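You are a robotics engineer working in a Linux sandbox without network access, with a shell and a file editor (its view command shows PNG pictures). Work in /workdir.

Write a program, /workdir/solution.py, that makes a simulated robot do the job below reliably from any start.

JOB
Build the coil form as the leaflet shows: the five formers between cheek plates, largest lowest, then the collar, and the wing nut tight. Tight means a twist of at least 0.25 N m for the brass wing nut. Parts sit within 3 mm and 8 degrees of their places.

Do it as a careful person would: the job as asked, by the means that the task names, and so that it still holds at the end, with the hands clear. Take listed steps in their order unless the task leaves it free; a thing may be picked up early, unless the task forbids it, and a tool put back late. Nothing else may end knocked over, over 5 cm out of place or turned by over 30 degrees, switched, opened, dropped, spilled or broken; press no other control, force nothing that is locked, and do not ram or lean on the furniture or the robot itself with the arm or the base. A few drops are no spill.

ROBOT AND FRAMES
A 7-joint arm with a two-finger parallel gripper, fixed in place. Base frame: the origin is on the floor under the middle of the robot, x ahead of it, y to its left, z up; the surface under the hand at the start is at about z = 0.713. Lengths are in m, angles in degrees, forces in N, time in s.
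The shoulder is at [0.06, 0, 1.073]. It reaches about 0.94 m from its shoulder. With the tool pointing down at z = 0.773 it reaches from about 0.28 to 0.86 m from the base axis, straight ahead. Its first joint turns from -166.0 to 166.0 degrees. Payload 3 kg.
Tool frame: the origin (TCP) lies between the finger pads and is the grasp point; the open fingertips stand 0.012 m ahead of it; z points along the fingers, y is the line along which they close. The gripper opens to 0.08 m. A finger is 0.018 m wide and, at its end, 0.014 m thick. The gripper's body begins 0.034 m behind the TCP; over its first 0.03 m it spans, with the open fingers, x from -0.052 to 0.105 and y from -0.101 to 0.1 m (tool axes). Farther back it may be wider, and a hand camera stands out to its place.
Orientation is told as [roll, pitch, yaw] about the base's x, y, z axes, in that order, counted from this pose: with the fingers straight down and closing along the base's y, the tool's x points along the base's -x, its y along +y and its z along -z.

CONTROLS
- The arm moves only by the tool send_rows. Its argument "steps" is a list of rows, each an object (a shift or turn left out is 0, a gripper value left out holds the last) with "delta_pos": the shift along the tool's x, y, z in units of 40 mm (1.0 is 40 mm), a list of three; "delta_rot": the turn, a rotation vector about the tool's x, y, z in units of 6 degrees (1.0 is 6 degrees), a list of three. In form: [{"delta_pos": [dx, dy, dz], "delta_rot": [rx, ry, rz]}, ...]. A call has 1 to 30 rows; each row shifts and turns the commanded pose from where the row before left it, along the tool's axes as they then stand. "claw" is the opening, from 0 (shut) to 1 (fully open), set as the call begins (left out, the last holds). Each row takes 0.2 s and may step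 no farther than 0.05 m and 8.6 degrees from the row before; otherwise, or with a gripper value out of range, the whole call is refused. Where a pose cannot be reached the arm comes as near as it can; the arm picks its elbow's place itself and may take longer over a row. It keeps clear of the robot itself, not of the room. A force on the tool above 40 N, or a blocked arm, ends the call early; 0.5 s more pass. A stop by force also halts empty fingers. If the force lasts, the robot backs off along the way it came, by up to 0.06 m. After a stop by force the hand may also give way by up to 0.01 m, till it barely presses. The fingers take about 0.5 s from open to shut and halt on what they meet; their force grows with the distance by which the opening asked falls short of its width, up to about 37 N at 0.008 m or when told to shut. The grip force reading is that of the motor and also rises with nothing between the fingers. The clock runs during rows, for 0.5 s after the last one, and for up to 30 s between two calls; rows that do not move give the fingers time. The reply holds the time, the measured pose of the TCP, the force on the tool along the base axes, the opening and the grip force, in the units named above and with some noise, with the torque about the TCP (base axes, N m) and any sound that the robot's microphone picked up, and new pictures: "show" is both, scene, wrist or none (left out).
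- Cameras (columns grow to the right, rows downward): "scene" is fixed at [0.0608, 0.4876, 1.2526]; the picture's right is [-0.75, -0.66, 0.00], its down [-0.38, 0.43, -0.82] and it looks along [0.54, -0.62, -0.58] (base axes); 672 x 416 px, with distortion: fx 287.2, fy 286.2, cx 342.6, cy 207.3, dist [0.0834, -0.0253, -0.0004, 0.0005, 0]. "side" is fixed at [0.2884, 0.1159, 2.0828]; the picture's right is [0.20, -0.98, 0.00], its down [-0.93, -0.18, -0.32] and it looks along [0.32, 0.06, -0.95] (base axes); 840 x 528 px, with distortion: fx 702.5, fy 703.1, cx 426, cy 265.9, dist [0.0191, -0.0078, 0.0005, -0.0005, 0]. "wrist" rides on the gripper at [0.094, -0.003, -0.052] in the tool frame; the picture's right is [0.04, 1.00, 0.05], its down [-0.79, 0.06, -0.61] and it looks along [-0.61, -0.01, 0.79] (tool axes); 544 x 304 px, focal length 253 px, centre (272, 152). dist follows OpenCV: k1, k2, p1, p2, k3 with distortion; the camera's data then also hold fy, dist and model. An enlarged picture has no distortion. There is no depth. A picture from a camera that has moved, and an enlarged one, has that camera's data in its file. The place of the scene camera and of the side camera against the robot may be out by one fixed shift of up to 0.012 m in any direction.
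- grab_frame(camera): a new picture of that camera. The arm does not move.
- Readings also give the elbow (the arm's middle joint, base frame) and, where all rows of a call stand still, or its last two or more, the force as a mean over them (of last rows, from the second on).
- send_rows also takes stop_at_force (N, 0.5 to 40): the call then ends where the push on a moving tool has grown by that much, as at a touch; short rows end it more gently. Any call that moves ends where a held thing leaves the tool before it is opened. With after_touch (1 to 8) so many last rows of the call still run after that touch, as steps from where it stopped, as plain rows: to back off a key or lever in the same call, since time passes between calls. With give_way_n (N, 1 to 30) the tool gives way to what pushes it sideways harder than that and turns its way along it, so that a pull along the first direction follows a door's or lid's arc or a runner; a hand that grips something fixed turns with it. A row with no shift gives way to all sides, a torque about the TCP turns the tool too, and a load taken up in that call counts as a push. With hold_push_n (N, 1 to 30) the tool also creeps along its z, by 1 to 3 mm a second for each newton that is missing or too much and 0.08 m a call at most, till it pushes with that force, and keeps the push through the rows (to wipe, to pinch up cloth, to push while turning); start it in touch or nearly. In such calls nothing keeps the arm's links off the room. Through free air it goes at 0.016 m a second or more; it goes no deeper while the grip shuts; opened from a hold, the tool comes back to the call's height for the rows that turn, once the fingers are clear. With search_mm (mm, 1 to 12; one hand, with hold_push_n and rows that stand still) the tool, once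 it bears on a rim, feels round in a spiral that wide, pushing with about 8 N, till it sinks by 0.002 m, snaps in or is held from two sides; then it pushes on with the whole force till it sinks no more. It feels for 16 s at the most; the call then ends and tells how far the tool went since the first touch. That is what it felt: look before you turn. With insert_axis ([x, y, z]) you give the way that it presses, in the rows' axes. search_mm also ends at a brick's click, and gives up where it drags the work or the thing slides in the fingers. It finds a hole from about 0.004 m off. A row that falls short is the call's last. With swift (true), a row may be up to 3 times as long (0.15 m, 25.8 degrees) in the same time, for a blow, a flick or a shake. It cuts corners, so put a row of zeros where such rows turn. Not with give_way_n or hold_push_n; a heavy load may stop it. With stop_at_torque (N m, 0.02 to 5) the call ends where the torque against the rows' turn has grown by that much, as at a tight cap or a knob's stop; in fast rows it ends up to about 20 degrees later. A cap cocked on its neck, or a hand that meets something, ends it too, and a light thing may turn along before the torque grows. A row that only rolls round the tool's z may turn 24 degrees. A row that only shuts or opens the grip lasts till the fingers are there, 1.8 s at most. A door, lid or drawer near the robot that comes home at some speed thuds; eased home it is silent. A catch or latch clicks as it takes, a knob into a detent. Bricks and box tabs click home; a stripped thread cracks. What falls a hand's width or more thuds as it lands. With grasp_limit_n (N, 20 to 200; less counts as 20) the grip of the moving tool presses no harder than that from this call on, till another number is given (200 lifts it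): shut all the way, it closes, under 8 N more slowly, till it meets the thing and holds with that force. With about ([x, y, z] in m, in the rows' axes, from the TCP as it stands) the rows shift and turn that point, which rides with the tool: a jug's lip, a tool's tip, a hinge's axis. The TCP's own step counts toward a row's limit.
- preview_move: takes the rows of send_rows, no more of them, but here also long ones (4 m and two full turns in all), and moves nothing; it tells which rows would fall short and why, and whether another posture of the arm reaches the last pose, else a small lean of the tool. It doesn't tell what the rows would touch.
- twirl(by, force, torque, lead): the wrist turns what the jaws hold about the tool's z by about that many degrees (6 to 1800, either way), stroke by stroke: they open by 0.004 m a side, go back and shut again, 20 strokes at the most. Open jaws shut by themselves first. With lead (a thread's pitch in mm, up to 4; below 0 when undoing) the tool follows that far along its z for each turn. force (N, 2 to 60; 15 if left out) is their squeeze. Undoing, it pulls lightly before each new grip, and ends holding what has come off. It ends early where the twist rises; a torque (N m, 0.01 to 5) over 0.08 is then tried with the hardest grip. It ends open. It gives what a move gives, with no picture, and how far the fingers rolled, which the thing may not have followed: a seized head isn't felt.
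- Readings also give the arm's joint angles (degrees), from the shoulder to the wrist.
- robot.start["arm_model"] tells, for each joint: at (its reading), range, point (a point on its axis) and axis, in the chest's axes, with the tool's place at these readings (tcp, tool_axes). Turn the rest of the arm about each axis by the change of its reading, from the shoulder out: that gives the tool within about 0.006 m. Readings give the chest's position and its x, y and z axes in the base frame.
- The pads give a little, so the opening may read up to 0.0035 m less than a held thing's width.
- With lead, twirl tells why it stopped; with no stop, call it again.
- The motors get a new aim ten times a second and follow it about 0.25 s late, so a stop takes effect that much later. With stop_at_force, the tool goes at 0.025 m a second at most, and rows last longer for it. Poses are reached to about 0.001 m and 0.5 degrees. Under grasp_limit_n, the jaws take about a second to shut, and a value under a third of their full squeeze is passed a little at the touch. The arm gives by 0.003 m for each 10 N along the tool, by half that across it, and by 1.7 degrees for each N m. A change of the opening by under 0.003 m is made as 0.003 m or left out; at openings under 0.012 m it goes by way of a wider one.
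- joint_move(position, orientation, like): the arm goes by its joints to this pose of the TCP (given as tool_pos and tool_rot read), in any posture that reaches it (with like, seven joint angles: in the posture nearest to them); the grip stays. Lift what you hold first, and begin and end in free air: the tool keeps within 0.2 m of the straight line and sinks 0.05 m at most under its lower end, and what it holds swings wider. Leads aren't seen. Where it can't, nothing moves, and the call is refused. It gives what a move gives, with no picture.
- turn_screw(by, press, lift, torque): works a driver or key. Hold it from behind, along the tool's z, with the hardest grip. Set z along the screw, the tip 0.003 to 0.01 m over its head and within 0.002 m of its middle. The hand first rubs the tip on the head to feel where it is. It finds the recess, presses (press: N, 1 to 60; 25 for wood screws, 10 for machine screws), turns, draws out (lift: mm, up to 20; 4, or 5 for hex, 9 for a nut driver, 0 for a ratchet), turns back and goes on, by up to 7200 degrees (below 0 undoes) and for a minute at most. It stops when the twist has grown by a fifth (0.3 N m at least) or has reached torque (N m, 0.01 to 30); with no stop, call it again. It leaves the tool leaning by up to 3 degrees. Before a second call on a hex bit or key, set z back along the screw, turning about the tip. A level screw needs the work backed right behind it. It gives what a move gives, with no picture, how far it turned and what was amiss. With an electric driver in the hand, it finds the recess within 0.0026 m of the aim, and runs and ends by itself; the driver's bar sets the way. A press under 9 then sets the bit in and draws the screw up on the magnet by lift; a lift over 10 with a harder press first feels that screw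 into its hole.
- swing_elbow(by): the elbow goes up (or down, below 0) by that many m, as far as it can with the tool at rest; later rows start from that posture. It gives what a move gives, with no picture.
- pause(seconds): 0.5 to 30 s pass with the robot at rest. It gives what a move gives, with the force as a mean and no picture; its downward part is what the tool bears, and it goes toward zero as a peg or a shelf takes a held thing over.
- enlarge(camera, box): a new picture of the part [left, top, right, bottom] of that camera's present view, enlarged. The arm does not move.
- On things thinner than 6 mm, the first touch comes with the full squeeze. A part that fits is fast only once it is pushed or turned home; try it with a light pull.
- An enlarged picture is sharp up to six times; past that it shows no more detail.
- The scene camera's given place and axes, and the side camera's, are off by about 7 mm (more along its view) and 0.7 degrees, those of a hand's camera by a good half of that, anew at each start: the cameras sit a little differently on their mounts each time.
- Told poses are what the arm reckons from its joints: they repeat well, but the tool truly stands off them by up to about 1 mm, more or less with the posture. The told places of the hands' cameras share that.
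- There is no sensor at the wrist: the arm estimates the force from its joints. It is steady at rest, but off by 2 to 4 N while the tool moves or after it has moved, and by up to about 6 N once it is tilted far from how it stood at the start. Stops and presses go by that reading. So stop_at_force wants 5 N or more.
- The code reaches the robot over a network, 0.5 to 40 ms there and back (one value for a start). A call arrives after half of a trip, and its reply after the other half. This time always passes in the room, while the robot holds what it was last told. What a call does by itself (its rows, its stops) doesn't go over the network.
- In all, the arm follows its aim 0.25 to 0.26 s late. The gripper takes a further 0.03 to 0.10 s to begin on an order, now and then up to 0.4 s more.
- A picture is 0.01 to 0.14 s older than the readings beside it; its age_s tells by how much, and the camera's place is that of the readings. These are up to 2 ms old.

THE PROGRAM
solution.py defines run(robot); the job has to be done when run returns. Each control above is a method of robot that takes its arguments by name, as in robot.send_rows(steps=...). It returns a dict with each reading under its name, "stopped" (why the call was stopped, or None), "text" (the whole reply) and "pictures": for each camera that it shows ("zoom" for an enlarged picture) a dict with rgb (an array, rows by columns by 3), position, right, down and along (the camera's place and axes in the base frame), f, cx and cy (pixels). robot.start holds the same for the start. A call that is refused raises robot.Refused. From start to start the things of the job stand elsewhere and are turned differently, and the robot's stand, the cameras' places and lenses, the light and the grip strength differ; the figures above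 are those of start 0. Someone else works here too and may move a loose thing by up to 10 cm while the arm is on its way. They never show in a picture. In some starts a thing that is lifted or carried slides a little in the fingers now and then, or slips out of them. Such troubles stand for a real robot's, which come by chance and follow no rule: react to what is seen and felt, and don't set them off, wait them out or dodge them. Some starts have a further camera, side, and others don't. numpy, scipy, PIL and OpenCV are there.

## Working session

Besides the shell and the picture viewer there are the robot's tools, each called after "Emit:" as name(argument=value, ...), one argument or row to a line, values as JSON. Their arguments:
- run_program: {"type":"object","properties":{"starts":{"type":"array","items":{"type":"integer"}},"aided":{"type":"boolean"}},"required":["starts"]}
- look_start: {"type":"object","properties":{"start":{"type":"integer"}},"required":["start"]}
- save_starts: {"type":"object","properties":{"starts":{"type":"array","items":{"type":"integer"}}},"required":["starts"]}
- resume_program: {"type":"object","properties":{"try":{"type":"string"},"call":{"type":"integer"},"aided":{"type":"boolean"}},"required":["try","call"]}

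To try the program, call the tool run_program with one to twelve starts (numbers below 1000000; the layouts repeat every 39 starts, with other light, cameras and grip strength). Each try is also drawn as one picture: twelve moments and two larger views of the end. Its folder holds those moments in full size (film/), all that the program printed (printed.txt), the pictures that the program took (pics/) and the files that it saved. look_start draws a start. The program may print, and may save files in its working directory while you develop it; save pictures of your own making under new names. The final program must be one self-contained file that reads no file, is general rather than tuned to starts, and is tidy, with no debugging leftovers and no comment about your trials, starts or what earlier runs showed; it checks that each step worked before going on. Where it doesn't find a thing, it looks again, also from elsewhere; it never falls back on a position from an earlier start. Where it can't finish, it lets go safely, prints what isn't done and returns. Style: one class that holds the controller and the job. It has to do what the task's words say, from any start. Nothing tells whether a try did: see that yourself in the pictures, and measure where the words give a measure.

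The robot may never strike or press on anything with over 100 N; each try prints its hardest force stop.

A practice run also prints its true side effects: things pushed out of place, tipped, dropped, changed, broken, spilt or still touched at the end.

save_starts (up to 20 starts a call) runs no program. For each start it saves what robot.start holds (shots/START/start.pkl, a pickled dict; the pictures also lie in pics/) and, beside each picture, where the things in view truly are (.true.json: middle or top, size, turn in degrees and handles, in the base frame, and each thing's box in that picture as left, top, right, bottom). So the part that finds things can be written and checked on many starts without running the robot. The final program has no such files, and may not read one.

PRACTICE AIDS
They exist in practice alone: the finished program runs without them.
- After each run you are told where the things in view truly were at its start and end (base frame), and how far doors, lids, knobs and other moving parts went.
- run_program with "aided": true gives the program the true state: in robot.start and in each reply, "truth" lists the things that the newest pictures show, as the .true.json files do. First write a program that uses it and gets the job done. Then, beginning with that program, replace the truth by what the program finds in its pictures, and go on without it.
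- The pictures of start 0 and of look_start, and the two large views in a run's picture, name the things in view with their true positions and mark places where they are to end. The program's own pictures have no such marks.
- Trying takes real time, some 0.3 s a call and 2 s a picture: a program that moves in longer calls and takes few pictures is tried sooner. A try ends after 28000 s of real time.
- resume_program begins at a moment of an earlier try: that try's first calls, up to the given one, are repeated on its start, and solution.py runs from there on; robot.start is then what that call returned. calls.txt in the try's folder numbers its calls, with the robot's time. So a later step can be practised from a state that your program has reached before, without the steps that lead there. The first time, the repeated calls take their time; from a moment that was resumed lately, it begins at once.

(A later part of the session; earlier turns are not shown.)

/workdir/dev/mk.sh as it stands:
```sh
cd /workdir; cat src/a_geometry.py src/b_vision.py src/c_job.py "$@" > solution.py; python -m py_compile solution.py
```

```bash
cd /workdir && sed -n 471,940p src/c_job.py
```

```text
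            rolls = {0: 0.8 * on_board, np.degrees(pose[2, 1]).clip(-14, 14): 0.8 - 0.8 * on_board}
        for (cost, end, back, lean), (roll, extra) in itertools.product(ways, rolls.items()):
            height = tips + tip_depth(lean) - width / 2 * abs(np.radians(roll))
            yield cost + extra, turn(x=-roll) @ turn(z=end) @ shift(-back, 0, height) @ hand_pose(0, lean), width

    def release_height(self, grip):
        """How far over its seat a part so held must be let go, for the post to clear the hand."""
        heights, depth = np.arange(0, 0.13, 0.002), 0.0
        for half, top in [(8, SHOULDER), (-8, SHOULDER), (4, STUD_TOP), (-4, STUD_TOP)]:
            points = carry(grip, box((half * MM * self.scale,), (0,), heights))
            met = [(points @ faces[:, :3].T + faces[:, 3]).max(1) < 0.003 for faces in hand_shape(80)["solids"]]
            free = heights[np.any(met, 0)].min(initial=heights[-1])
            depth = max(depth, self.on_arbor(top)[2, 3] - free - self.seat(len(self.stack))[2, 3])
        return depth

    def seat_for(self, kind, grip):
        """Of the poses in which a part fits its seat, the easiest with this grip: (strain, pose)."""
        seat, lift = self.seat(len(self.stack)), self.on_arbor(STUD_TOP + 25)[2, 3]
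        seats = [seat @ turn(z=spin) for spin in range(0, 360, 180 if kind in SLABS else 30)]

        def ease(pose):
            tool = pose @ inverse(grip)
            twist = posture(tool, self.shoulder)[3] - (START_TWIST if kind == NUT else 0)
            return self.strain(tool, shift(z=lift - pose[2, 3]) @ tool) + abs(twist) / 3000

        return min([(ease(pose), pose) for pose in seats], key=lambda choice: choice[0])

    def doubt(self, tool):
        """About how many of the fingers come down where a finger was when a grip went wrong."""
        tips = box((0,), (-0.03, 0.03), (0.012,))
        return sum(np.exp(-((carry(tool, tips)[:, None] - carry(other, tips)) ** 2).sum(2) / 0.012 ** 2).sum()
                   for other in self.barred)

    def clutter(self, thing, points):
        """How much shows at some points by a part that lies oddly, such as battens or a board's rim."""
        if self.laid_out(thing["kind"], thing["pose"]) and not self.barred:
            return 0.0
        back, eye = inverse(thing["pose"]), self.overview["camera"][:3, 3]
        own = [hidden(faces, carry(back, points), carry(back, eye), 0.003)
               for faces in self.shapes[thing["kind"]]["solids"]]
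        return 8 * np.mean(sample(self.overview, project(self.overview, points)[None]) * ~np.any(own, 0))

    def risk(self, thing, tool, width):
        """How likely the fingers, on either side of a width, are to come down on something."""
        across = width / 2 + np.linspace(0.004, 0.02, 9)
        soles = box(np.linspace(-0.011, 0.011, 12), np.r_[across, -across], (0.009,))
        return self.doubt(tool) + self.clutter(thing, carry(tool, soles))

    def plan_grip(self, thing, pose=None):
        """The best way to take a part to the arbor: (cost, tool in the part's frame, width, opening)."""
        kind, pose = thing["kind"], thing["pose"] if pose is None else pose
        ways, best = [], (np.inf, None, None, None)
        for cost, tool, width in self.grips(kind, pose) if tilt_of(pose) < 45 else []:
            strain = self.strain(pose @ tool)
            if strain < 1:
                strain = max(strain, self.seat_for(kind, inverse(tool))[0])
            if strain < 1 and self.doubt(pose @ tool) < 1.5:
                fall = max(0.0, self.release_height(inverse(tool)) - 0.015)
                ways.append((cost + strain + fall * 30 + self.risk(thing, pose @ tool, width), tool, width))
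        obstacles = self.obstacles(pose, thing)
        for cost, tool, width in sorted(ways, key=lambda way: way[0]):
            if cost < best[0]:
                room = gap((hand_shape(round(width / MM)), pose @ tool), obstacles)
                cost += max(0.0, 0.008 - room) ** 2 * 8e4
                if room > 0.0015 and cost < best[0]:
                    best = cost, tool, width, width + min(max(room, 0.003), 0.012)
        return best

    def close_in(self, thing, tool, opening):
        """Brings the fingers just over a part, with a last look at it; gives the tool's pose at it."""
        before = thing["pose"]
        self.travel(self.drawn_in(self.raised(before @ tool)), claw=opening / 0.08)
        met = self.touch(shift(z=0.045) @ before @ tool, 12)
        if not met and (not self.confirm(thing, [self.closeup]) or apart(before, thing["pose"]) > 0.005
                        or np.linalg.norm(rotation_vector(thing["pose"] @ inverse(before))) > 7):
            raise RuntimeError(f"the {thing['kind']} is not where it was")
        goal = thing["pose"] @ tool
        self.barred.append(goal)
        if met or self.touch(shift(z=0.018) @ goal, 12):
            raise RuntimeError(f"something is in the way over the {thing['kind']}")
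        self.settle(shift(z=0.018) @ goal)
        return goal

    def grasp(self, thing, tool, width, opening):
        """Grips a part and lifts it a little."""
        kind, goal = thing["kind"], self.close_in(thing, tool, opening)
        if self.touch(goal):
            tips = box((-0.009, 0.009), (-width / 2, width / 2), (0.012,))
            heights = carry(inverse(thing["pose"]) @ self.aim, tips)[:, 2].reshape(2, 2)
            bite = self.shapes[kind]["corners"][:, 2].max() - heights.min(0).max()
            if self.aim[2, 3] - goal[2, 3] > 0.004 and (kind == NUT or bite < 0.003):
                raise RuntimeError(f"the fingers landed on something beside the {kind}")
            self.move(shift(z=0.0005) @ self.aim)
        grip = inverse(self.tool()) @ thing["pose"]
        grip[1, 3] = 0
        self.jaws(0)
        if abs(self.reading["grip_width"] + 0.001 - width) > 0.0028:
            self.jaws(opening)
            raise RuntimeError(f"the fingers did not close on the {kind}")
        self.forget(thing)
        self.held, self.barred = dict(thing, grip=grip, width=width, opening=opening, tries=0), []
        if self.touch(shift(z=0.025) @ self.aim, 12):
            raise RuntimeError(f"the {kind} did not come up freely")

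    def choose(self, kind):
        """Finds the handiest part of a kind, checks on its neighbours and measures it from two sides."""
        def awkwardness(thing):
            pose = thing["pose"]
            covered = gap((self.shapes[kind], shift(z=0.005) @ pose), self.obstacles(pose, thing)) < -0.001
            return apart(pose, self.arbor) > 0.09, covered, self.plan_grip(thing)[0] - 2 * self.laid_out(kind, pose)

        for _ in range(3):
            self.search(kind, 1)
            if not self.known(kind):
                break
            thing = min(self.known(kind), key=awkwardness)
            self.survey(thing["pose"], kind)
            if any(thing is other for other in self.loose) and self.confirm(thing):
                self.move(self.drawn_in(self.beside(self.aim, 0, 0.12)))
                if self.confirm(thing, [self.closeup]):
                    return thing
        raise RuntimeError(f"the {kind} was not found")

    def fetch(self, kind):
        """Picks up a part of a kind, first righting it or sliding it if it lies badly."""
        for _ in range(5):
            thing = self.choose(kind)
            if len(self.barred) % 4 == 3 and self.slide(thing):
                continue
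            cost, *way = self.plan_grip(thing)
            if cost < np.inf:
                return self.grasp(thing, *way)
            if not (kind == NUT and self.tip_nut(thing) or self.slide(thing)):
                self.barred = []
                break
        raise RuntimeError(f"the {kind} cannot be gripped as it lies")

    def presses(self, kind, pose):
        """Ways to set the fingertips on a part's top, as (cost, tool in the part's frame, opening)."""
        corners = self.shapes[kind]["corners"]
        middle = carry(pose, corners.mean(0)) + UP * corners[:, 2].max() / 2
        outward = unit((pose - self.arbor)[:3, 3] * [1, 1, 0]) * corners[:, 1].max() / 2
        for heading, lean, out in itertools.product(range(0, 360, 15), (-12, 0, 20, 30, 40), (0, 1)):
            tool = shift(*middle + out * outward) @ hand_pose(heading, lean)
            tool = inverse(pose) @ tool @ shift(0.009 * np.sign(lean), 0, -0.012)
            room = (corners.max(0)[:2] / (abs(tool[:2, 1]) + 1e-6)).min() if kind in SLABS else 0
            opening = np.clip(2 * room - 0.024 - 0.02 * out, 0.012, 0.07)
            yield (0.07 - opening) * 10 + out, tool, opening

    def plan_slide(self, thing):
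        """How to slide a part to where it can be gripped: (cost, tool in its frame, opening, new pose)."""
        kind, pose = thing["kind"], thing["pose"]
        shape, obstacles = self.shapes[kind], self.obstacles(pose, thing)

        def fits(tool, opening):
            return self.strain(tool) < 1 and gap((hand_shape(round(opening / MM)), tool), obstacles) > 0

        hands = sorted(self.presses(kind, pose), key=lambda hand: hand[0] + self.strain(pose @ hand[1]))
        hands = [(cost, tool, opening) for cost, tool, opening in hands if fits(pose @ tool, opening)]
        spins, pulls, far = (0, 20, 40, 70), (12, 25, 45, 75), 60
        if kind == PLATE and self.laid_out(kind, pose):
            spins, pulls, far = (0, 15, 30), (0, 7, 20), 12  # it had best stay on its battens
        ways, slides = np.roll(range(-180, 180, 45), 3 * len(self.barred)), []  # each time another comes first
        for spin, pull, way in itertools.product({*spins, *np.negative(spins)}, pulls, ways):
            goal = spun(self.beside(pose, *carry(turn(z=way), [pull * MM, 0, 0])[:2]), spin)
            halfway = frame(spun(pose, spin / 2)[:3, :3], (pose + goal)[:3, 3] / 2)
            room = min(gap((shape, goal), obstacles), gap((shape, halfway), obstacles) + 0.003, 0.003)
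            crowding = (0.003 - room) * 400 + 3 * self.clutter(thing, carry(goal, shape["edges"][:, 0]))
            slides.append((abs(spin) / 60 + pull / far + crowding + (way != ways[0]), goal))
        best = np.inf, None, None, None
        for cost, goal in sorted(slides, key=lambda slide: slide[0])[:120 if hands else 0]:
            if cost < best[0]:
                cost += self.plan_grip(thing, goal)[0] if tilt_of(pose) < 45 else self.plan_tip(thing, goal)[0]
            for effort, tool, opening in hands if cost < best[0] else []:
                total = cost + effort + self.strain(pose @ tool, goal @ tool)
                if total < best[0] and fits(goal @ tool, opening):
                    best = total, tool, opening, goal
        return best

    def slide(self, thing):
        """Slides and turns a part with the fingertips on its top; False if there is no way to."""
        cost, tool, opening, goal = self.plan_slide(thing)
        if cost < np.inf:
            start = self.close_in(thing, tool, opening)
            if not self.touch(shift(z=-0.012) @ start):
                raise RuntimeError(f"the top of the {thing['kind']} is not where it was seen")
            self.forget(thing)
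            press = shift(z=self.aim[2, 3] - start[2, 3] - 0.002)
            self.advance(press @ start, press @ goal @ tool, stride=0.004, swing=3, stop_at_force=25)
        return cost < np.inf

    def plan_tip(self, nut, pose):
        """How to tip a lying nut towards its foot: (cost, tool in its frame, its pose on a clear spot)."""
        shape, tilt, best = self.shapes[NUT], tilt_of(pose), (np.inf, None, None)
        wings = shift(*carry(pose, [0, 0, 0.015 * self.scale]))
        wings = wings @ turn(z=np.degrees(np.arctan2(pose[1, 0], pose[0, 0])) - np.copysign(90, pose[2, 1]))
        clear = shift(*np.median([self.last_seen[kind][:3, 3] for kind in FORMERS], 0))
        # Let go at a tilt of 30 degrees it falls on its foot; at more it lies ready for another go.
        for side, lean, left in itertools.product((1, -1), (-12, 5, 25), (30, 85, 120, tilt)):
            tool = wings @ hand_pose(90 - 90 * side, lean) @ shift(lean / 4 * MM, 0, -0.012)
            tool[2, 3] = lowest(shape, pose) + tip_depth(lean) - 0.002
            if (tilt > 45 and -13 < lean + side * (tilt - left) < 52 and self.doubt(tool) < 1
                    and gap((hand_shape(55), tool), self.obstacles(pose, nut)) > 0.001):
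                for heading in range(0, 360, 30):
                    tipped = clear @ turn(z=heading) @ turn(y=left - tilt) @ inverse(wings) @ pose
                    tipped = shift(z=clear[2, 3] - lowest(shape, tipped)) @ tipped
                    strains = [self.strain(tool), self.strain(tipped @ inverse(pose) @ tool),
                               self.strain(clear @ hand_pose(heading, -12)) if left > 45 else 0]
                    cost = sum(strains) + left / 30 + max(5, lean) / 15 + self.risk(nut, tool, 0.044)
                    if max(strains) < 1 and cost < best[0]:
                        best = cost, inverse(pose) @ tool, tipped
        return best

    def tip_nut(self, nut):
        """Takes a lying nut by the tips of its wings and stands it up; False if there is no way to."""
        cost, tool, tipped = self.plan_tip(nut, nut["pose"])
        if cost < np.inf:
            self.grasp(nut, tool, 0.044 * self.scale, 0.044 * self.scale + 0.013)
            self.put_down(tipped)
        return cost < np.inf

    def put_down(self, pose):
        """Sets the held part down at a pose and lets go."""
        tool = pose @ inverse(self.held["grip"])
        self.travel(self.drawn_in(self.raised(tool)))
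        if not self.touch(shift(z=0.02) @ tool, 10):
            self.touch(shift(z=-0.002) @ tool, 6)
        self.last_seen[self.held["kind"]] = pose
        self.let_go(self.held["opening"])
        self.move(shift(z=0.03) @ self.aim)

    def measure_grip(self):
        """Sees how the part now lies between the fingers."""
        kind, expected = self.held["kind"], self.tool() @ self.held["grip"]
        pose = self.inspect(kind, expected, 0.008, 0)
        if pose is None:
            raise RuntimeError(f"the {kind} is not seen in the fingers")
        # One picture tells the distance of a small part poorly, and what slides, slides downward.
        self.held["grip"] = inverse(self.tool()) @ (pose if kind in SLABS else self.plumb(pose, expected))

    def let_go(self, opening):
        self.held = None
        self.jaws(opening)

    # ------------------------------------------------------------ stacking

    def line_up(self):
        """Holds the part exactly over the stud; gives the tool's pose with the part in its seat."""
        seat = inverse(self.arbor) @ self.seat_for(self.held["kind"], self.held["grip"])[1]
        self.check_arbor(seat @ inverse(self.held["grip"]))
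        seat = self.arbor @ seat
        depth = self.on_arbor(STUD_TOP)[2, 3] - seat[2, 3]
        self.move(self.raised(seat @ inverse(self.held["grip"])))
        self.measure_grip()
        self.settle(shift(z=depth + 0.004) @ seat @ inverse(self.held["grip"]))
        return seat @ inverse(self.held["grip"])

    def thread_on(self):
        """Lowers the part down the post as far as the hand can follow, and lets go."""
        kind, seated = self.held["kind"], self.line_up()
        goal = shift(z=max(0.0005, self.release_height(self.held["grip"]))) @ seated
        if kind in SLABS:
            self.pass_shoulder(goal)
        for aside in (0, 0, 0) if kind in SLABS else (0, 1.2, -2.4):
            if aside:
                self.settle(shift(z=0.003) @ self.tool() @ shift(aside * MM))
            goal[:2, 3] = self.tool()[:2, 3]
            if not self.touch(goal, 8) or self.aim[2, 3] < goal[2, 3] + 0.005:
                break
        else:
            if kind == COLLAR:
                raise RuntimeError("the collar did not go over the stud")
        self.let_go(self.held["width"] + 0.012)
        self.astray = True
        self.move(self.raised(self.aim))
        if not self.accept(kind):
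            raise RuntimeError(f"the {kind} is not in its seat")

    def pass_shoulder(self, deepest):
        """Eases the part over the top of the post, wriggling it if it catches there."""
        def down_to(height):
            sink = self.on_arbor(height)[2, 3] - (deepest @ self.held["grip"])[2, 3]
            return shift(z=max(0.0, sink)) @ deepest

        if self.touch(down_to(SHOULDER + 5), 8):
            raise RuntimeError(f"the {self.held['kind']} did not go over the stud")
        goal = down_to(SHOULDER - 3)
        part = goal @ self.held["grip"]
        self.move(goal, stride=0.002)
        for radius in (0.8, 1.5, None):
            self.measure_grip()
            pose = self.tool() @ self.held["grip"]
            if pose[2, 3] < part[2, 3] + 0.002 and tilt_of(pose) < 3:
                return
            if radius and tilt_of(pose) < 3:
                ring = [nudged(part, radius * np.array([np.cos(a), np.sin(a), 0, 0, 0, 1.5 * np.sin(2 * a)]))
                        for a in np.radians(range(0, 360, 45))]
                self.move(*[pose @ inverse(part) @ goal for pose in ring], goal)
        raise RuntimeError(f"the {self.held['kind']} did not go over the post")

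    def accept(self, kind):
        """Counts a part as stacked if it is seen in its seat."""
        seat = self.seat(len(self.stack))
        pose = self.inspect(kind, seat, 0.004, 0)
        if pose is None or apart(pose, seat) > 0.0025 or abs((pose - seat)[2, 3]) > 0.0035 or tilt_of(pose) > 4:
            return False
        self.stack.append(kind)
        self.astray = False
        return True

    def trace_part(self, kind):
        """Finds a part that has left the hand: in its seat, caught on the arbor or on the bench."""
        self.check_arbor(inverse(self.arbor) @ self.on_arbor(STUD_TOP + 40)
                         @ hand_pose(self.bearing(self.arbor) - yaw_of(self.arbor) + 180, 10))
        if kind != NUT and self.accept(kind):
            return
        seat = self.seat(len(self.stack))
        perches = [(self.on_arbor(SHOULDER + 2), 0.008), (self.on_arbor(STUD_TOP), 0.008)]
        for perch, half in perches + [(seat, 0.048)] * (kind != PLATE):
            pose = self.inspect(kind, perch, half, 90)
            if pose is not None and pose[2, 3] > seat[2, 3] - 0.003:
                self.loose.append({"kind": kind, "pose": pose})
                break
        else:
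            self.search(kind, len(self.known(kind)) + self.missing()[kind])
        self.astray = False

    # ------------------------------------------------------------ the wing nut

    def screwed(self, tool, degrees):
        """A pose carried round the stud and down its thread."""
        return self.arbor @ shift(z=-LEAD * degrees / 360) @ turn(z=-degrees) @ inverse(self.arbor) @ tool

    def start_nut(self):
        """Sets the nut on the stud and turns it till a light pull shows that the thread holds it."""
        if not self.touch(self.line_up(), 6):
            raise RuntimeError("the wing nut missed the stud")
        start = self.aim
        for _ in range(3):
            self.move(*[self.screwed(shift(z=-0.002) @ start, angle) for angle in range(0, 201, 50)])
            before = self.tool()
            self.move(shift(z=0.0025) @ before)
            if self.tool()[2, 3] < before[2, 3] + 0.0015:
                self.let_go(0.06)
                self.stack.append(NUT)
                self.nut_height = self.on_arbor(STUD_TOP - 2)[2, 3]
                return
            self.move(*[self.screwed(shift(z=0.001) @ start, angle) for angle in (100, 0)])
        raise RuntimeError("the wing nut did not take the thread")

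    def regrip_nut(self):
        """Winds the open hand back, sees how the nut stands and grips its hub."""
        hub = shift(z=0.003 + tip_depth(0)) @ DOWN
        ready = upright(self.seat_for(NUT, inverse(hub))[1], self.nut_height)
        if apart(self.aim, ready) > 0.005:
            self.travel(ready @ hub, claw=0.75)
        over = shift(z=0.03) @ ready @ hub
        self.move(shift(z=over[2, 3] - self.aim[2, 3]) @ self.aim, over)
        seen = self.inspect(NUT, ready, 0.006, 90)
        if seen is None:
            raise RuntimeError("the wing nut is not seen on the stud")
        self.nut_height = self.plumb(seen, ready)[2, 3]
        nut = shift(*ready[:2, 3], self.nut_height) @ turn(z=yaw_of(seen))
        nut = min((nut, spun(nut, 180)), key=lambda pose: abs(posture(pose @ hub, self.shoulder)[3] + 90))
        self.settle(shift(z=0.012) @ nut @ hub)
        if self.touch(nut @ hub):
            self.move(shift(z=0.0015) @ self.aim)
        self.jaws(0)
        if abs(self.reading["grip_width"] - 0.017 * self.scale) > 0.003:
            raise RuntimeError("the fingers did not close on the wing nut's hub")

    def try_twist(self):
        """Turns the nut on a little and lets go; gives its twist, as the fall in the torque read."""
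        self.jaws(0)
        self.move(self.screwed(self.aim, 6))
        twist = self.reading["ft_torque"][2]
        self.jaws(0.06)
        return twist - self.reading["ft_torque"][2]

    def tighten(self):
        """Runs the nut down stroke by stroke, till it sits on the collar and resists firmly."""
        for _ in range(40):
            self.regrip_nut()
            stroke = 65 - posture(self.aim, self.shoulder)[3]
            down = self.nut_height < self.seat(ORDER.index(NUT))[2, 3] + 0.003
            self.advance(self.screwed(self.aim, stroke), swing=6 if down else 12, stop_at_torque=0.4)
            for _ in range(5):
                twist = self.try_twist()
                if twist >= TIGHT and down:
                    return
                if twist >= TIGHT:
                    raise RuntimeError("the wing nut jams before it is down")
                if twist < 0.12:
                    break
        raise RuntimeError("the wing nut does not get tight")

    # ------------------------------------------------------------ the job

    def recover(self):
        """Gets the hand clear after a step that did not work."""
        if self.held and self.reading["grip_width"] < self.held["width"] - 0.006:
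            self.last_seen[self.held["kind"]] = self.tool()
            self.held, self.astray = None, True
        if NUT in self.stack:
            self.jaws(0.06)
        if not self.advance(self.raised(self.aim), stride=0.02):
            self.advance(self.beside(self.aim, -0.03, 0), self.raised(self.beside(self.aim, -0.08, 0)), stride=0.01)

    def persist(self, step, *arguments):
        """Runs a step, and runs it afresh if it does not work."""
        for attempt in range(1, ATTEMPTS + 1):
            try:
                if attempt > 1:
                    self.recover()
                return step(*arguments)
            except self.troubles as trouble:
                if attempt == ATTEMPTS:
                    raise
                print(f"Trying again: {trouble}.")

    def add(self, index):
        """Puts the part with this number in the order on the arbor."""
        kind = ORDER[index]
        if self.astray:
            self.trace_part(kind)
        if len(self.stack) > index:
            return
        if self.held and (self.held["tries"] > 2 or self.seat_for(kind, self.held["grip"])[0] >= 1):
            self.put_down(self.held["pose"])
        if not self.held:
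            self.fetch(kind)
        self.held["tries"] += 1
        if kind == NUT:
            self.start_nut()
        else:
            self.thread_on()

    def give_up(self, trouble):
        """Tells what is not done, sets down what is held and takes the hand clear."""
        left = [f"fit the {kind}" for kind in ORDER[len(self.stack):]] + ["tighten the wing nut"]
        print(f"Stopped, as {trouble}. Not done: {', '.join(left)}.")
        self.recover()
        if self.held:
            self.put_down(self.held["pose"])
            self.recover()

    def build(self):
        try:
            self.persist(self.calibrate)
            for index in range(len(ORDER)):
                self.persist(self.add, index)
            self.persist(self.tighten)
        except self.troubles as trouble:
            self.give_up(trouble)
        else:
            print("The coil form is built and the wing nut is tight.")
            self.overlook(self.arbor)


def run(robot):
    builder = CoilFormBuilder(robot)
    try:
        builder.build()
    except builder.troubles as trouble:
        print(f"The hand did not get well clear: {trouble}.")
```

```bash
cd /workdir && cat dev/t4.py dev/sum.sh dev/l.sh dev/xdrop.py
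```

```text
exec(open('/workdir/dev/h.py').read())
def world(s):
    st,T=load(s)
    class R: start=st
    b=CoilFormBuilder(R); e=[e for e in T if 'arbor' in e['name']][0]; b.scale=round(e['size'][1]/.15,3); b.shapes=kit_shapes(b.scale)
    b.arbor=shift(*e['centre'][:2],e['foot_top_z'][0])@turn(z=e['yaw']+90)
    for e in T:
        k=[k for k in set(ORDER) if k.split()[0] in e['name'].split()[:2] and 'board' not in e['name']]
        if k:
            p=shift(*e['centre'][:2],e['foot_top_z'][0])@turn(z=e['yaw']+(0 if k[0]==NUT else 90))
            if k[0]==NUT and e['tilt']>45: p=p@shift(0,.011,.009)@turn(x=90)
            b.loose.append({'kind':k[0],'pose':p})
    return b
if __name__=='__main__':
  for s in range(39):
    b=world(s); out=[]
    for k in ORDER:
        if not b.known(k): out.append('?'); b.stack.append(k); continue
        c,t=min([(b.plan_grip(t),t) for t in b.known(k)],key=lambda x:x[0][0])
        if c[0]<np.inf: out.append('%.1f'%c[0]+('f%.0f'%(b.release_height(inverse(c[1]))*1e3) if b.release_height(inverse(c[1]))>.035 else '')+('o%.0f'%((c[3]-c[2])*1e3) if c[3]-c[2]<.005 else ''))
        elif k==NUT: out.append("L%.1f"%b.plan_tip(t,t["pose"])[0] if tilt_of(t['pose'])>45 else 'NO')
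        else: t0=time.process_time(); d=b.plan_slide(t); out.append("D%.1f(%.0fs"%(d[0],time.process_time()-t0)+(" o%.0f %.0fmm %.0fdeg)"%(d[2]*1e3,apart(d[3],t["pose"])*1e3,yaw_of(d[3]@inverse(t["pose"]))) if d[0]<np.inf else ")"))
        b.forget(t); b.stack.append(k)
    print(s,' '.join(out))
# short summary of the logs of a run
for d in /workdir/runs/$1*; do echo "== $(basename $d)"; grep -h "PRINT\|END\|^[A-Za-z.]*Error\|^[A-Za-z.]*Refused" $d/log.txt | cut -c1-${2:-150}; grep -h " twist " $d/log.txt | awk '{printf "%s ",$4}'; echo " wound $(grep -c WOUND $d/log.txt)"; done
# l.sh run_start from to [width]
awk -v a=$2 -v b=$3 '$1>=a && $1<=b' /workdir/runs/$1/log.txt | sed "s/stopped in row/STOP/; s/the force on the tool changed by.*//; s/call send_rows//; s/'stop_at_force'/saf/; s/'//g; s/  */ /g; s/ hsv.*//" | grep -v "genexpr\|TRUTH" | cut -c1-${4:-200}

class Dev(Dev):
    dropped=None
    def check_arbor(s,stance):
        if s.dropped is None: s.dropped=set(); s.rng=np.random.default_rng(int(abs(s.arbor[0,3])*1e7))
        if s.held and len(s.stack) not in s.dropped:
            s.dropped.add(len(s.stack))
            if s.rng.random()<(0.5 if s.held['kind']==PLATE else 1):
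                st=sorted([s.drawn_in(s.raised(s.arbor@stance@shift(y=y))) for y in (.08,-.08)],key=lambda p:apart(p,s.aim))
                g=[s.aim,s.raised(s.aim),s.raised(st[0]),s.raised(st[1])]; rows=[r for a,b in zip(g,g[1:]) for r in s.rows(a,b,.035,8)]
                k=s.rng.integers(0,len(rows)-1)
                for i in range(0,k,30): s.reading=s.robot.send_rows(steps=rows[i:min(k,i+30)])
                s.reading=s.robot.send_rows(steps=rows[k:k+2],claw=1.0); s.aim=s.tool(); s.jaws(0)
                log('DROP',s.held['kind'],k,len(rows),P(s.aim)); raise RuntimeError('DROPPED '+s.held['kind'])
        super().check_arbor(stance)
```

```bash
cd /workdir && cat dev/h.py && sed -i "s/^    return b$/    b.overview=dict(b.lens,image=0*b.lens['image'][...,0]); b.last_seen={t['kind']:t['pose'] for t in b.loose}\n    return b/" dev/t4.py && time timeout 560 python dev/t4.py
```

```text
import os; os.environ['OPENBLAS_NUM_THREADS']='1'
import pickle,sys,time,glob; sys.path[:0]=['/workdir/dev']
from common import load,data,DS,montage,lab
exec(''.join(open('/workdir/src/%s.py'%n).read() for n in('a_geometry','b_vision','c_job')))
np.set_printoptions(suppress=True,linewidth=200,precision=1)
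def P(p): return None if p is None else '%s y%.1f t%.1f'%(p[:3,3]*1e3,yaw_of(p),tilt_of(p))
def state(path):
    b=CoilFormBuilder.__new__(CoilFormBuilder); b.__dict__.update(pickle.load(open(path,'rb'))); b.shapes=kit_shapes(b.scale); b.lens=make_view(b.lens); b.__dict__.setdefault('overview',dict(b.lens,image=0*b.lens['image'][...,0])); return b
def draw(view,shape,pose,im=None,col=(255,0,255)):
    im=view['rgb'][...,::-1].copy() if im is None else im; Q,T=seen_edges(shape,pose,view['camera'][:3,3],view['covers'])
    for u in project(view,carry(pose,Q)):
        if abs(u).max()<5000: cv2.circle(im,tuple(int(a*16) for a in u),10,col,-1,cv2.LINE_AA,4)
    return im
def fitcase(path):
    kind,p0,p,views,scale,tool=pickle.load(open(path,'rb'))
    views=[dict(v,image=make_view(v)['image']) for v in views]
    kind=[k for k in kit_shapes(scale) if k.startswith(kind)][0]
    return kind,p0,p,views,scale,tool
S=np.array([.06,0,1.073])
import json
def pic(path):
    j=json.load(open(path[:-4]+'.json')); j=j.get('camera',j) if isinstance(j.get('camera'),dict) else j
    return make_view(dict(j,rgb=cv2.imread(path)[...,::-1].copy()))Traceback (most recent call last):
  File "/workdir/dev/t4.py", line 17, in <module>
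    b=world(s); out=[]
  File "/workdir/dev/t4.py", line 5, in world
    b=CoilFormBuilder(R); e=[e for e in T if 'arbor' in e['name']][0]; b.scale=round(e['size'][1]/.15,3); b.shapes=kit_shapes(b.scale)
  File "<string>", line 488, in __init__
AttributeError: type object 'R' has no attribute 'Refused'

real	0m0.417s
user	0m0.315s
sys	0m0.059s
```

```bash
cd /workdir && sed -i "s/class R: start=st/class R: start=st; Refused=KeyError/" dev/t4.py && time timeout 560 python dev/t4.py
```

```text
0 0.0 2.2o3 0.0 0.2 0.1 0.2 0.2 0.0 0.2 0.0 0.5 0.0 0.3
1 0.1 0.3 0.1 0.4 0.1 0.5 0.2 0.0 0.0 0.0 0.0 0.0 0.0
2 0.2 0.5 0.2 1.1f40 0.1 1.0 0.3 0.0 0.3 0.1 0.4 0.3 0.8
3 0.0 0.2 0.3 0.2 0.0 1.8 0.3 0.0 0.3 0.0 0.4 0.3 0.8
4 0.2 0.4 0.2 0.8 0.4 0.4 0.0 0.0 0.3 D1.4(8s o36 12mm -20deg) 0.2 0.0 L2.0
5 0.1 0.4 0.1 0.4 0.0 0.1 0.3 0.0 0.2 0.0 0.3 0.3 L2.1
6 0.1 0.4 0.1 0.9 0.0 0.1 0.1 0.0 0.3 0.0 0.5 0.0 0.3
7 0.3 0.5 0.1 0.4 0.1 0.3 0.1 0.0 0.0 0.0 0.4 0.0 0.4
8 0.2 1.1 0.0 0.3 0.0 0.3 0.2 0.0 0.2 0.0 0.2 0.0 0.1
9 0.0 0.2 0.2 0.2 0.0 0.2 0.2 0.0 0.0 0.0 D1.3(1s o69 0mm 30deg) 0.0 L2.0
10 0.3 0.2 0.0 0.2 0.0 0.4 0.2 0.0 0.6 0.0 0.6 0.0 0.4
11 0.2 0.2 0.1 0.5 0.0 0.6 0.7 0.0 1.5o5 0.3 0.2 0.0 0.0
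12 0.0 1.1 0.0 0.3 0.0 0.8 0.0 0.2 0.2 0.8 0.2 0.0 L2.0
13 0.5 0.9 0.2 0.7 0.2 0.2 0.0 0.2 0.2 0.0 1.0 0.0 L3.2
14 0.2 1.1 0.0 D2.2(2s o63 45mm -20deg) 0.0 0.3 0.0 0.8 0.0 0.3 0.0 0.0 0.0
15 0.0 2.4o4 0.0 0.5 0.2 0.4 0.0 0.0 0.1 0.0 0.5 0.0 L1.9
16 0.7 1.1 0.2 1.0 0.2 D1.9(1s o53 25mm -20deg) 0.2 0.2 0.2 0.2 0.2 0.0 0.0
17 0.2 0.2 0.0 0.2 0.0 0.6 0.0 0.0 0.2 0.0 0.8 0.0 0.0
18 0.2 0.5 0.1 0.4 0.1 0.8 0.1 0.0 0.1 D1.3(7s o31 12mm -40deg) 0.0 0.0 0.5
19 0.2 0.5 0.2 0.5 0.1 0.2 0.0 0.0 0.2 0.0 0.2 0.0 L1.3
20 0.0 0.2 0.1 1.8f44 0.0 0.6 0.0 0.0 0.2 0.0 0.2 0.0 0.5
21 0.1 0.4 0.1 0.9 0.2 0.6 0.0 0.0 0.3 0.0 0.3 0.3 0.8
22 0.3 1.2 0.0 0.2 0.0 0.3 0.1 0.0 0.0 0.0 D1.4(1s o56 0mm 15deg) 0.0 0.4
23 0.2 0.7 0.1 0.2 0.2 0.6 0.6 0.0 0.2 0.0 0.7 0.0 0.0
24 0.1 0.2 0.1 0.6 0.2 0.2 0.0 0.0 0.2 0.0 0.0 0.0 0.7
25 0.2 0.6 0.0 1.3 0.0 0.2 0.2 0.3 0.0 0.0 0.2 0.0 L1.4
26 0.1 0.2 0.0 D2.2(2s o66 45mm -40deg) 0.3 0.2 0.0 0.0 0.0 0.2 0.0 0.0 0.0
27 0.0 0.3 0.1 0.3 0.2 0.2 0.2 0.0 0.3 0.9 0.4 0.3 0.8
28 0.5 1.0 1.0 0.4 1.6o5 0.6 0.0 0.0 3.1o3 0.0 0.2 0.0 0.1
29 0.1 0.8 0.0 0.3 0.0 0.2 0.1 0.0 0.2 0.8 0.1 0.0 0.1
30 0.5 1.2 0.2 0.8 0.2 0.3 0.1 0.0 0.0 0.0 0.9 0.0 0.2
31 0.1 0.5 0.1 0.4 0.1 0.7 0.0 0.0 0.0 0.0 0.2 0.0 L2.0
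32 0.1 0.3 0.0 0.3 0.0 0.8 0.0 0.0 0.0 0.0 0.0 0.0 L2.0
33 0.3 0.2 0.0 0.2 0.0 0.2 0.1 0.0 D0.7(0s o70 0mm 15deg) 0.0 D1.8(1s o57 0mm 30deg) 0.3 0.8
34 0.7 1.0 0.2 1.2 0.2 0.9 0.2 0.2 0.2 0.2 0.3 0.0 L1.5
35 0.0 0.4 0.0 0.3 0.0 0.4 0.0 0.0 0.0 0.0 1.6 0.0 0.0
36 0.1 0.5 0.1 0.4 0.1 0.3 0.0 0.0 0.2 0.0 0.2 0.0 0.2
37 0.1 0.4 0.1 0.4 0.0 0.1 0.0 0.0 0.0 0.0 0.3 0.1 0.8
38 0.8 D1.7(1s o70 12mm -20deg) 0.2 1.2 0.6 0.9 0.3 0.2 0.2 0.2 0.4 0.0 0.0
real	1m41.280s
user	1m40.896s
sys	0m0.089s
```

```bash
cd /workdir && sh dev/mk.sh dev/wrap.py && df -h /workdir | tail -1 && du -sh runs
```

```text
/dev/vda        252G   12G   70G  14% /
9.6G	runs
```

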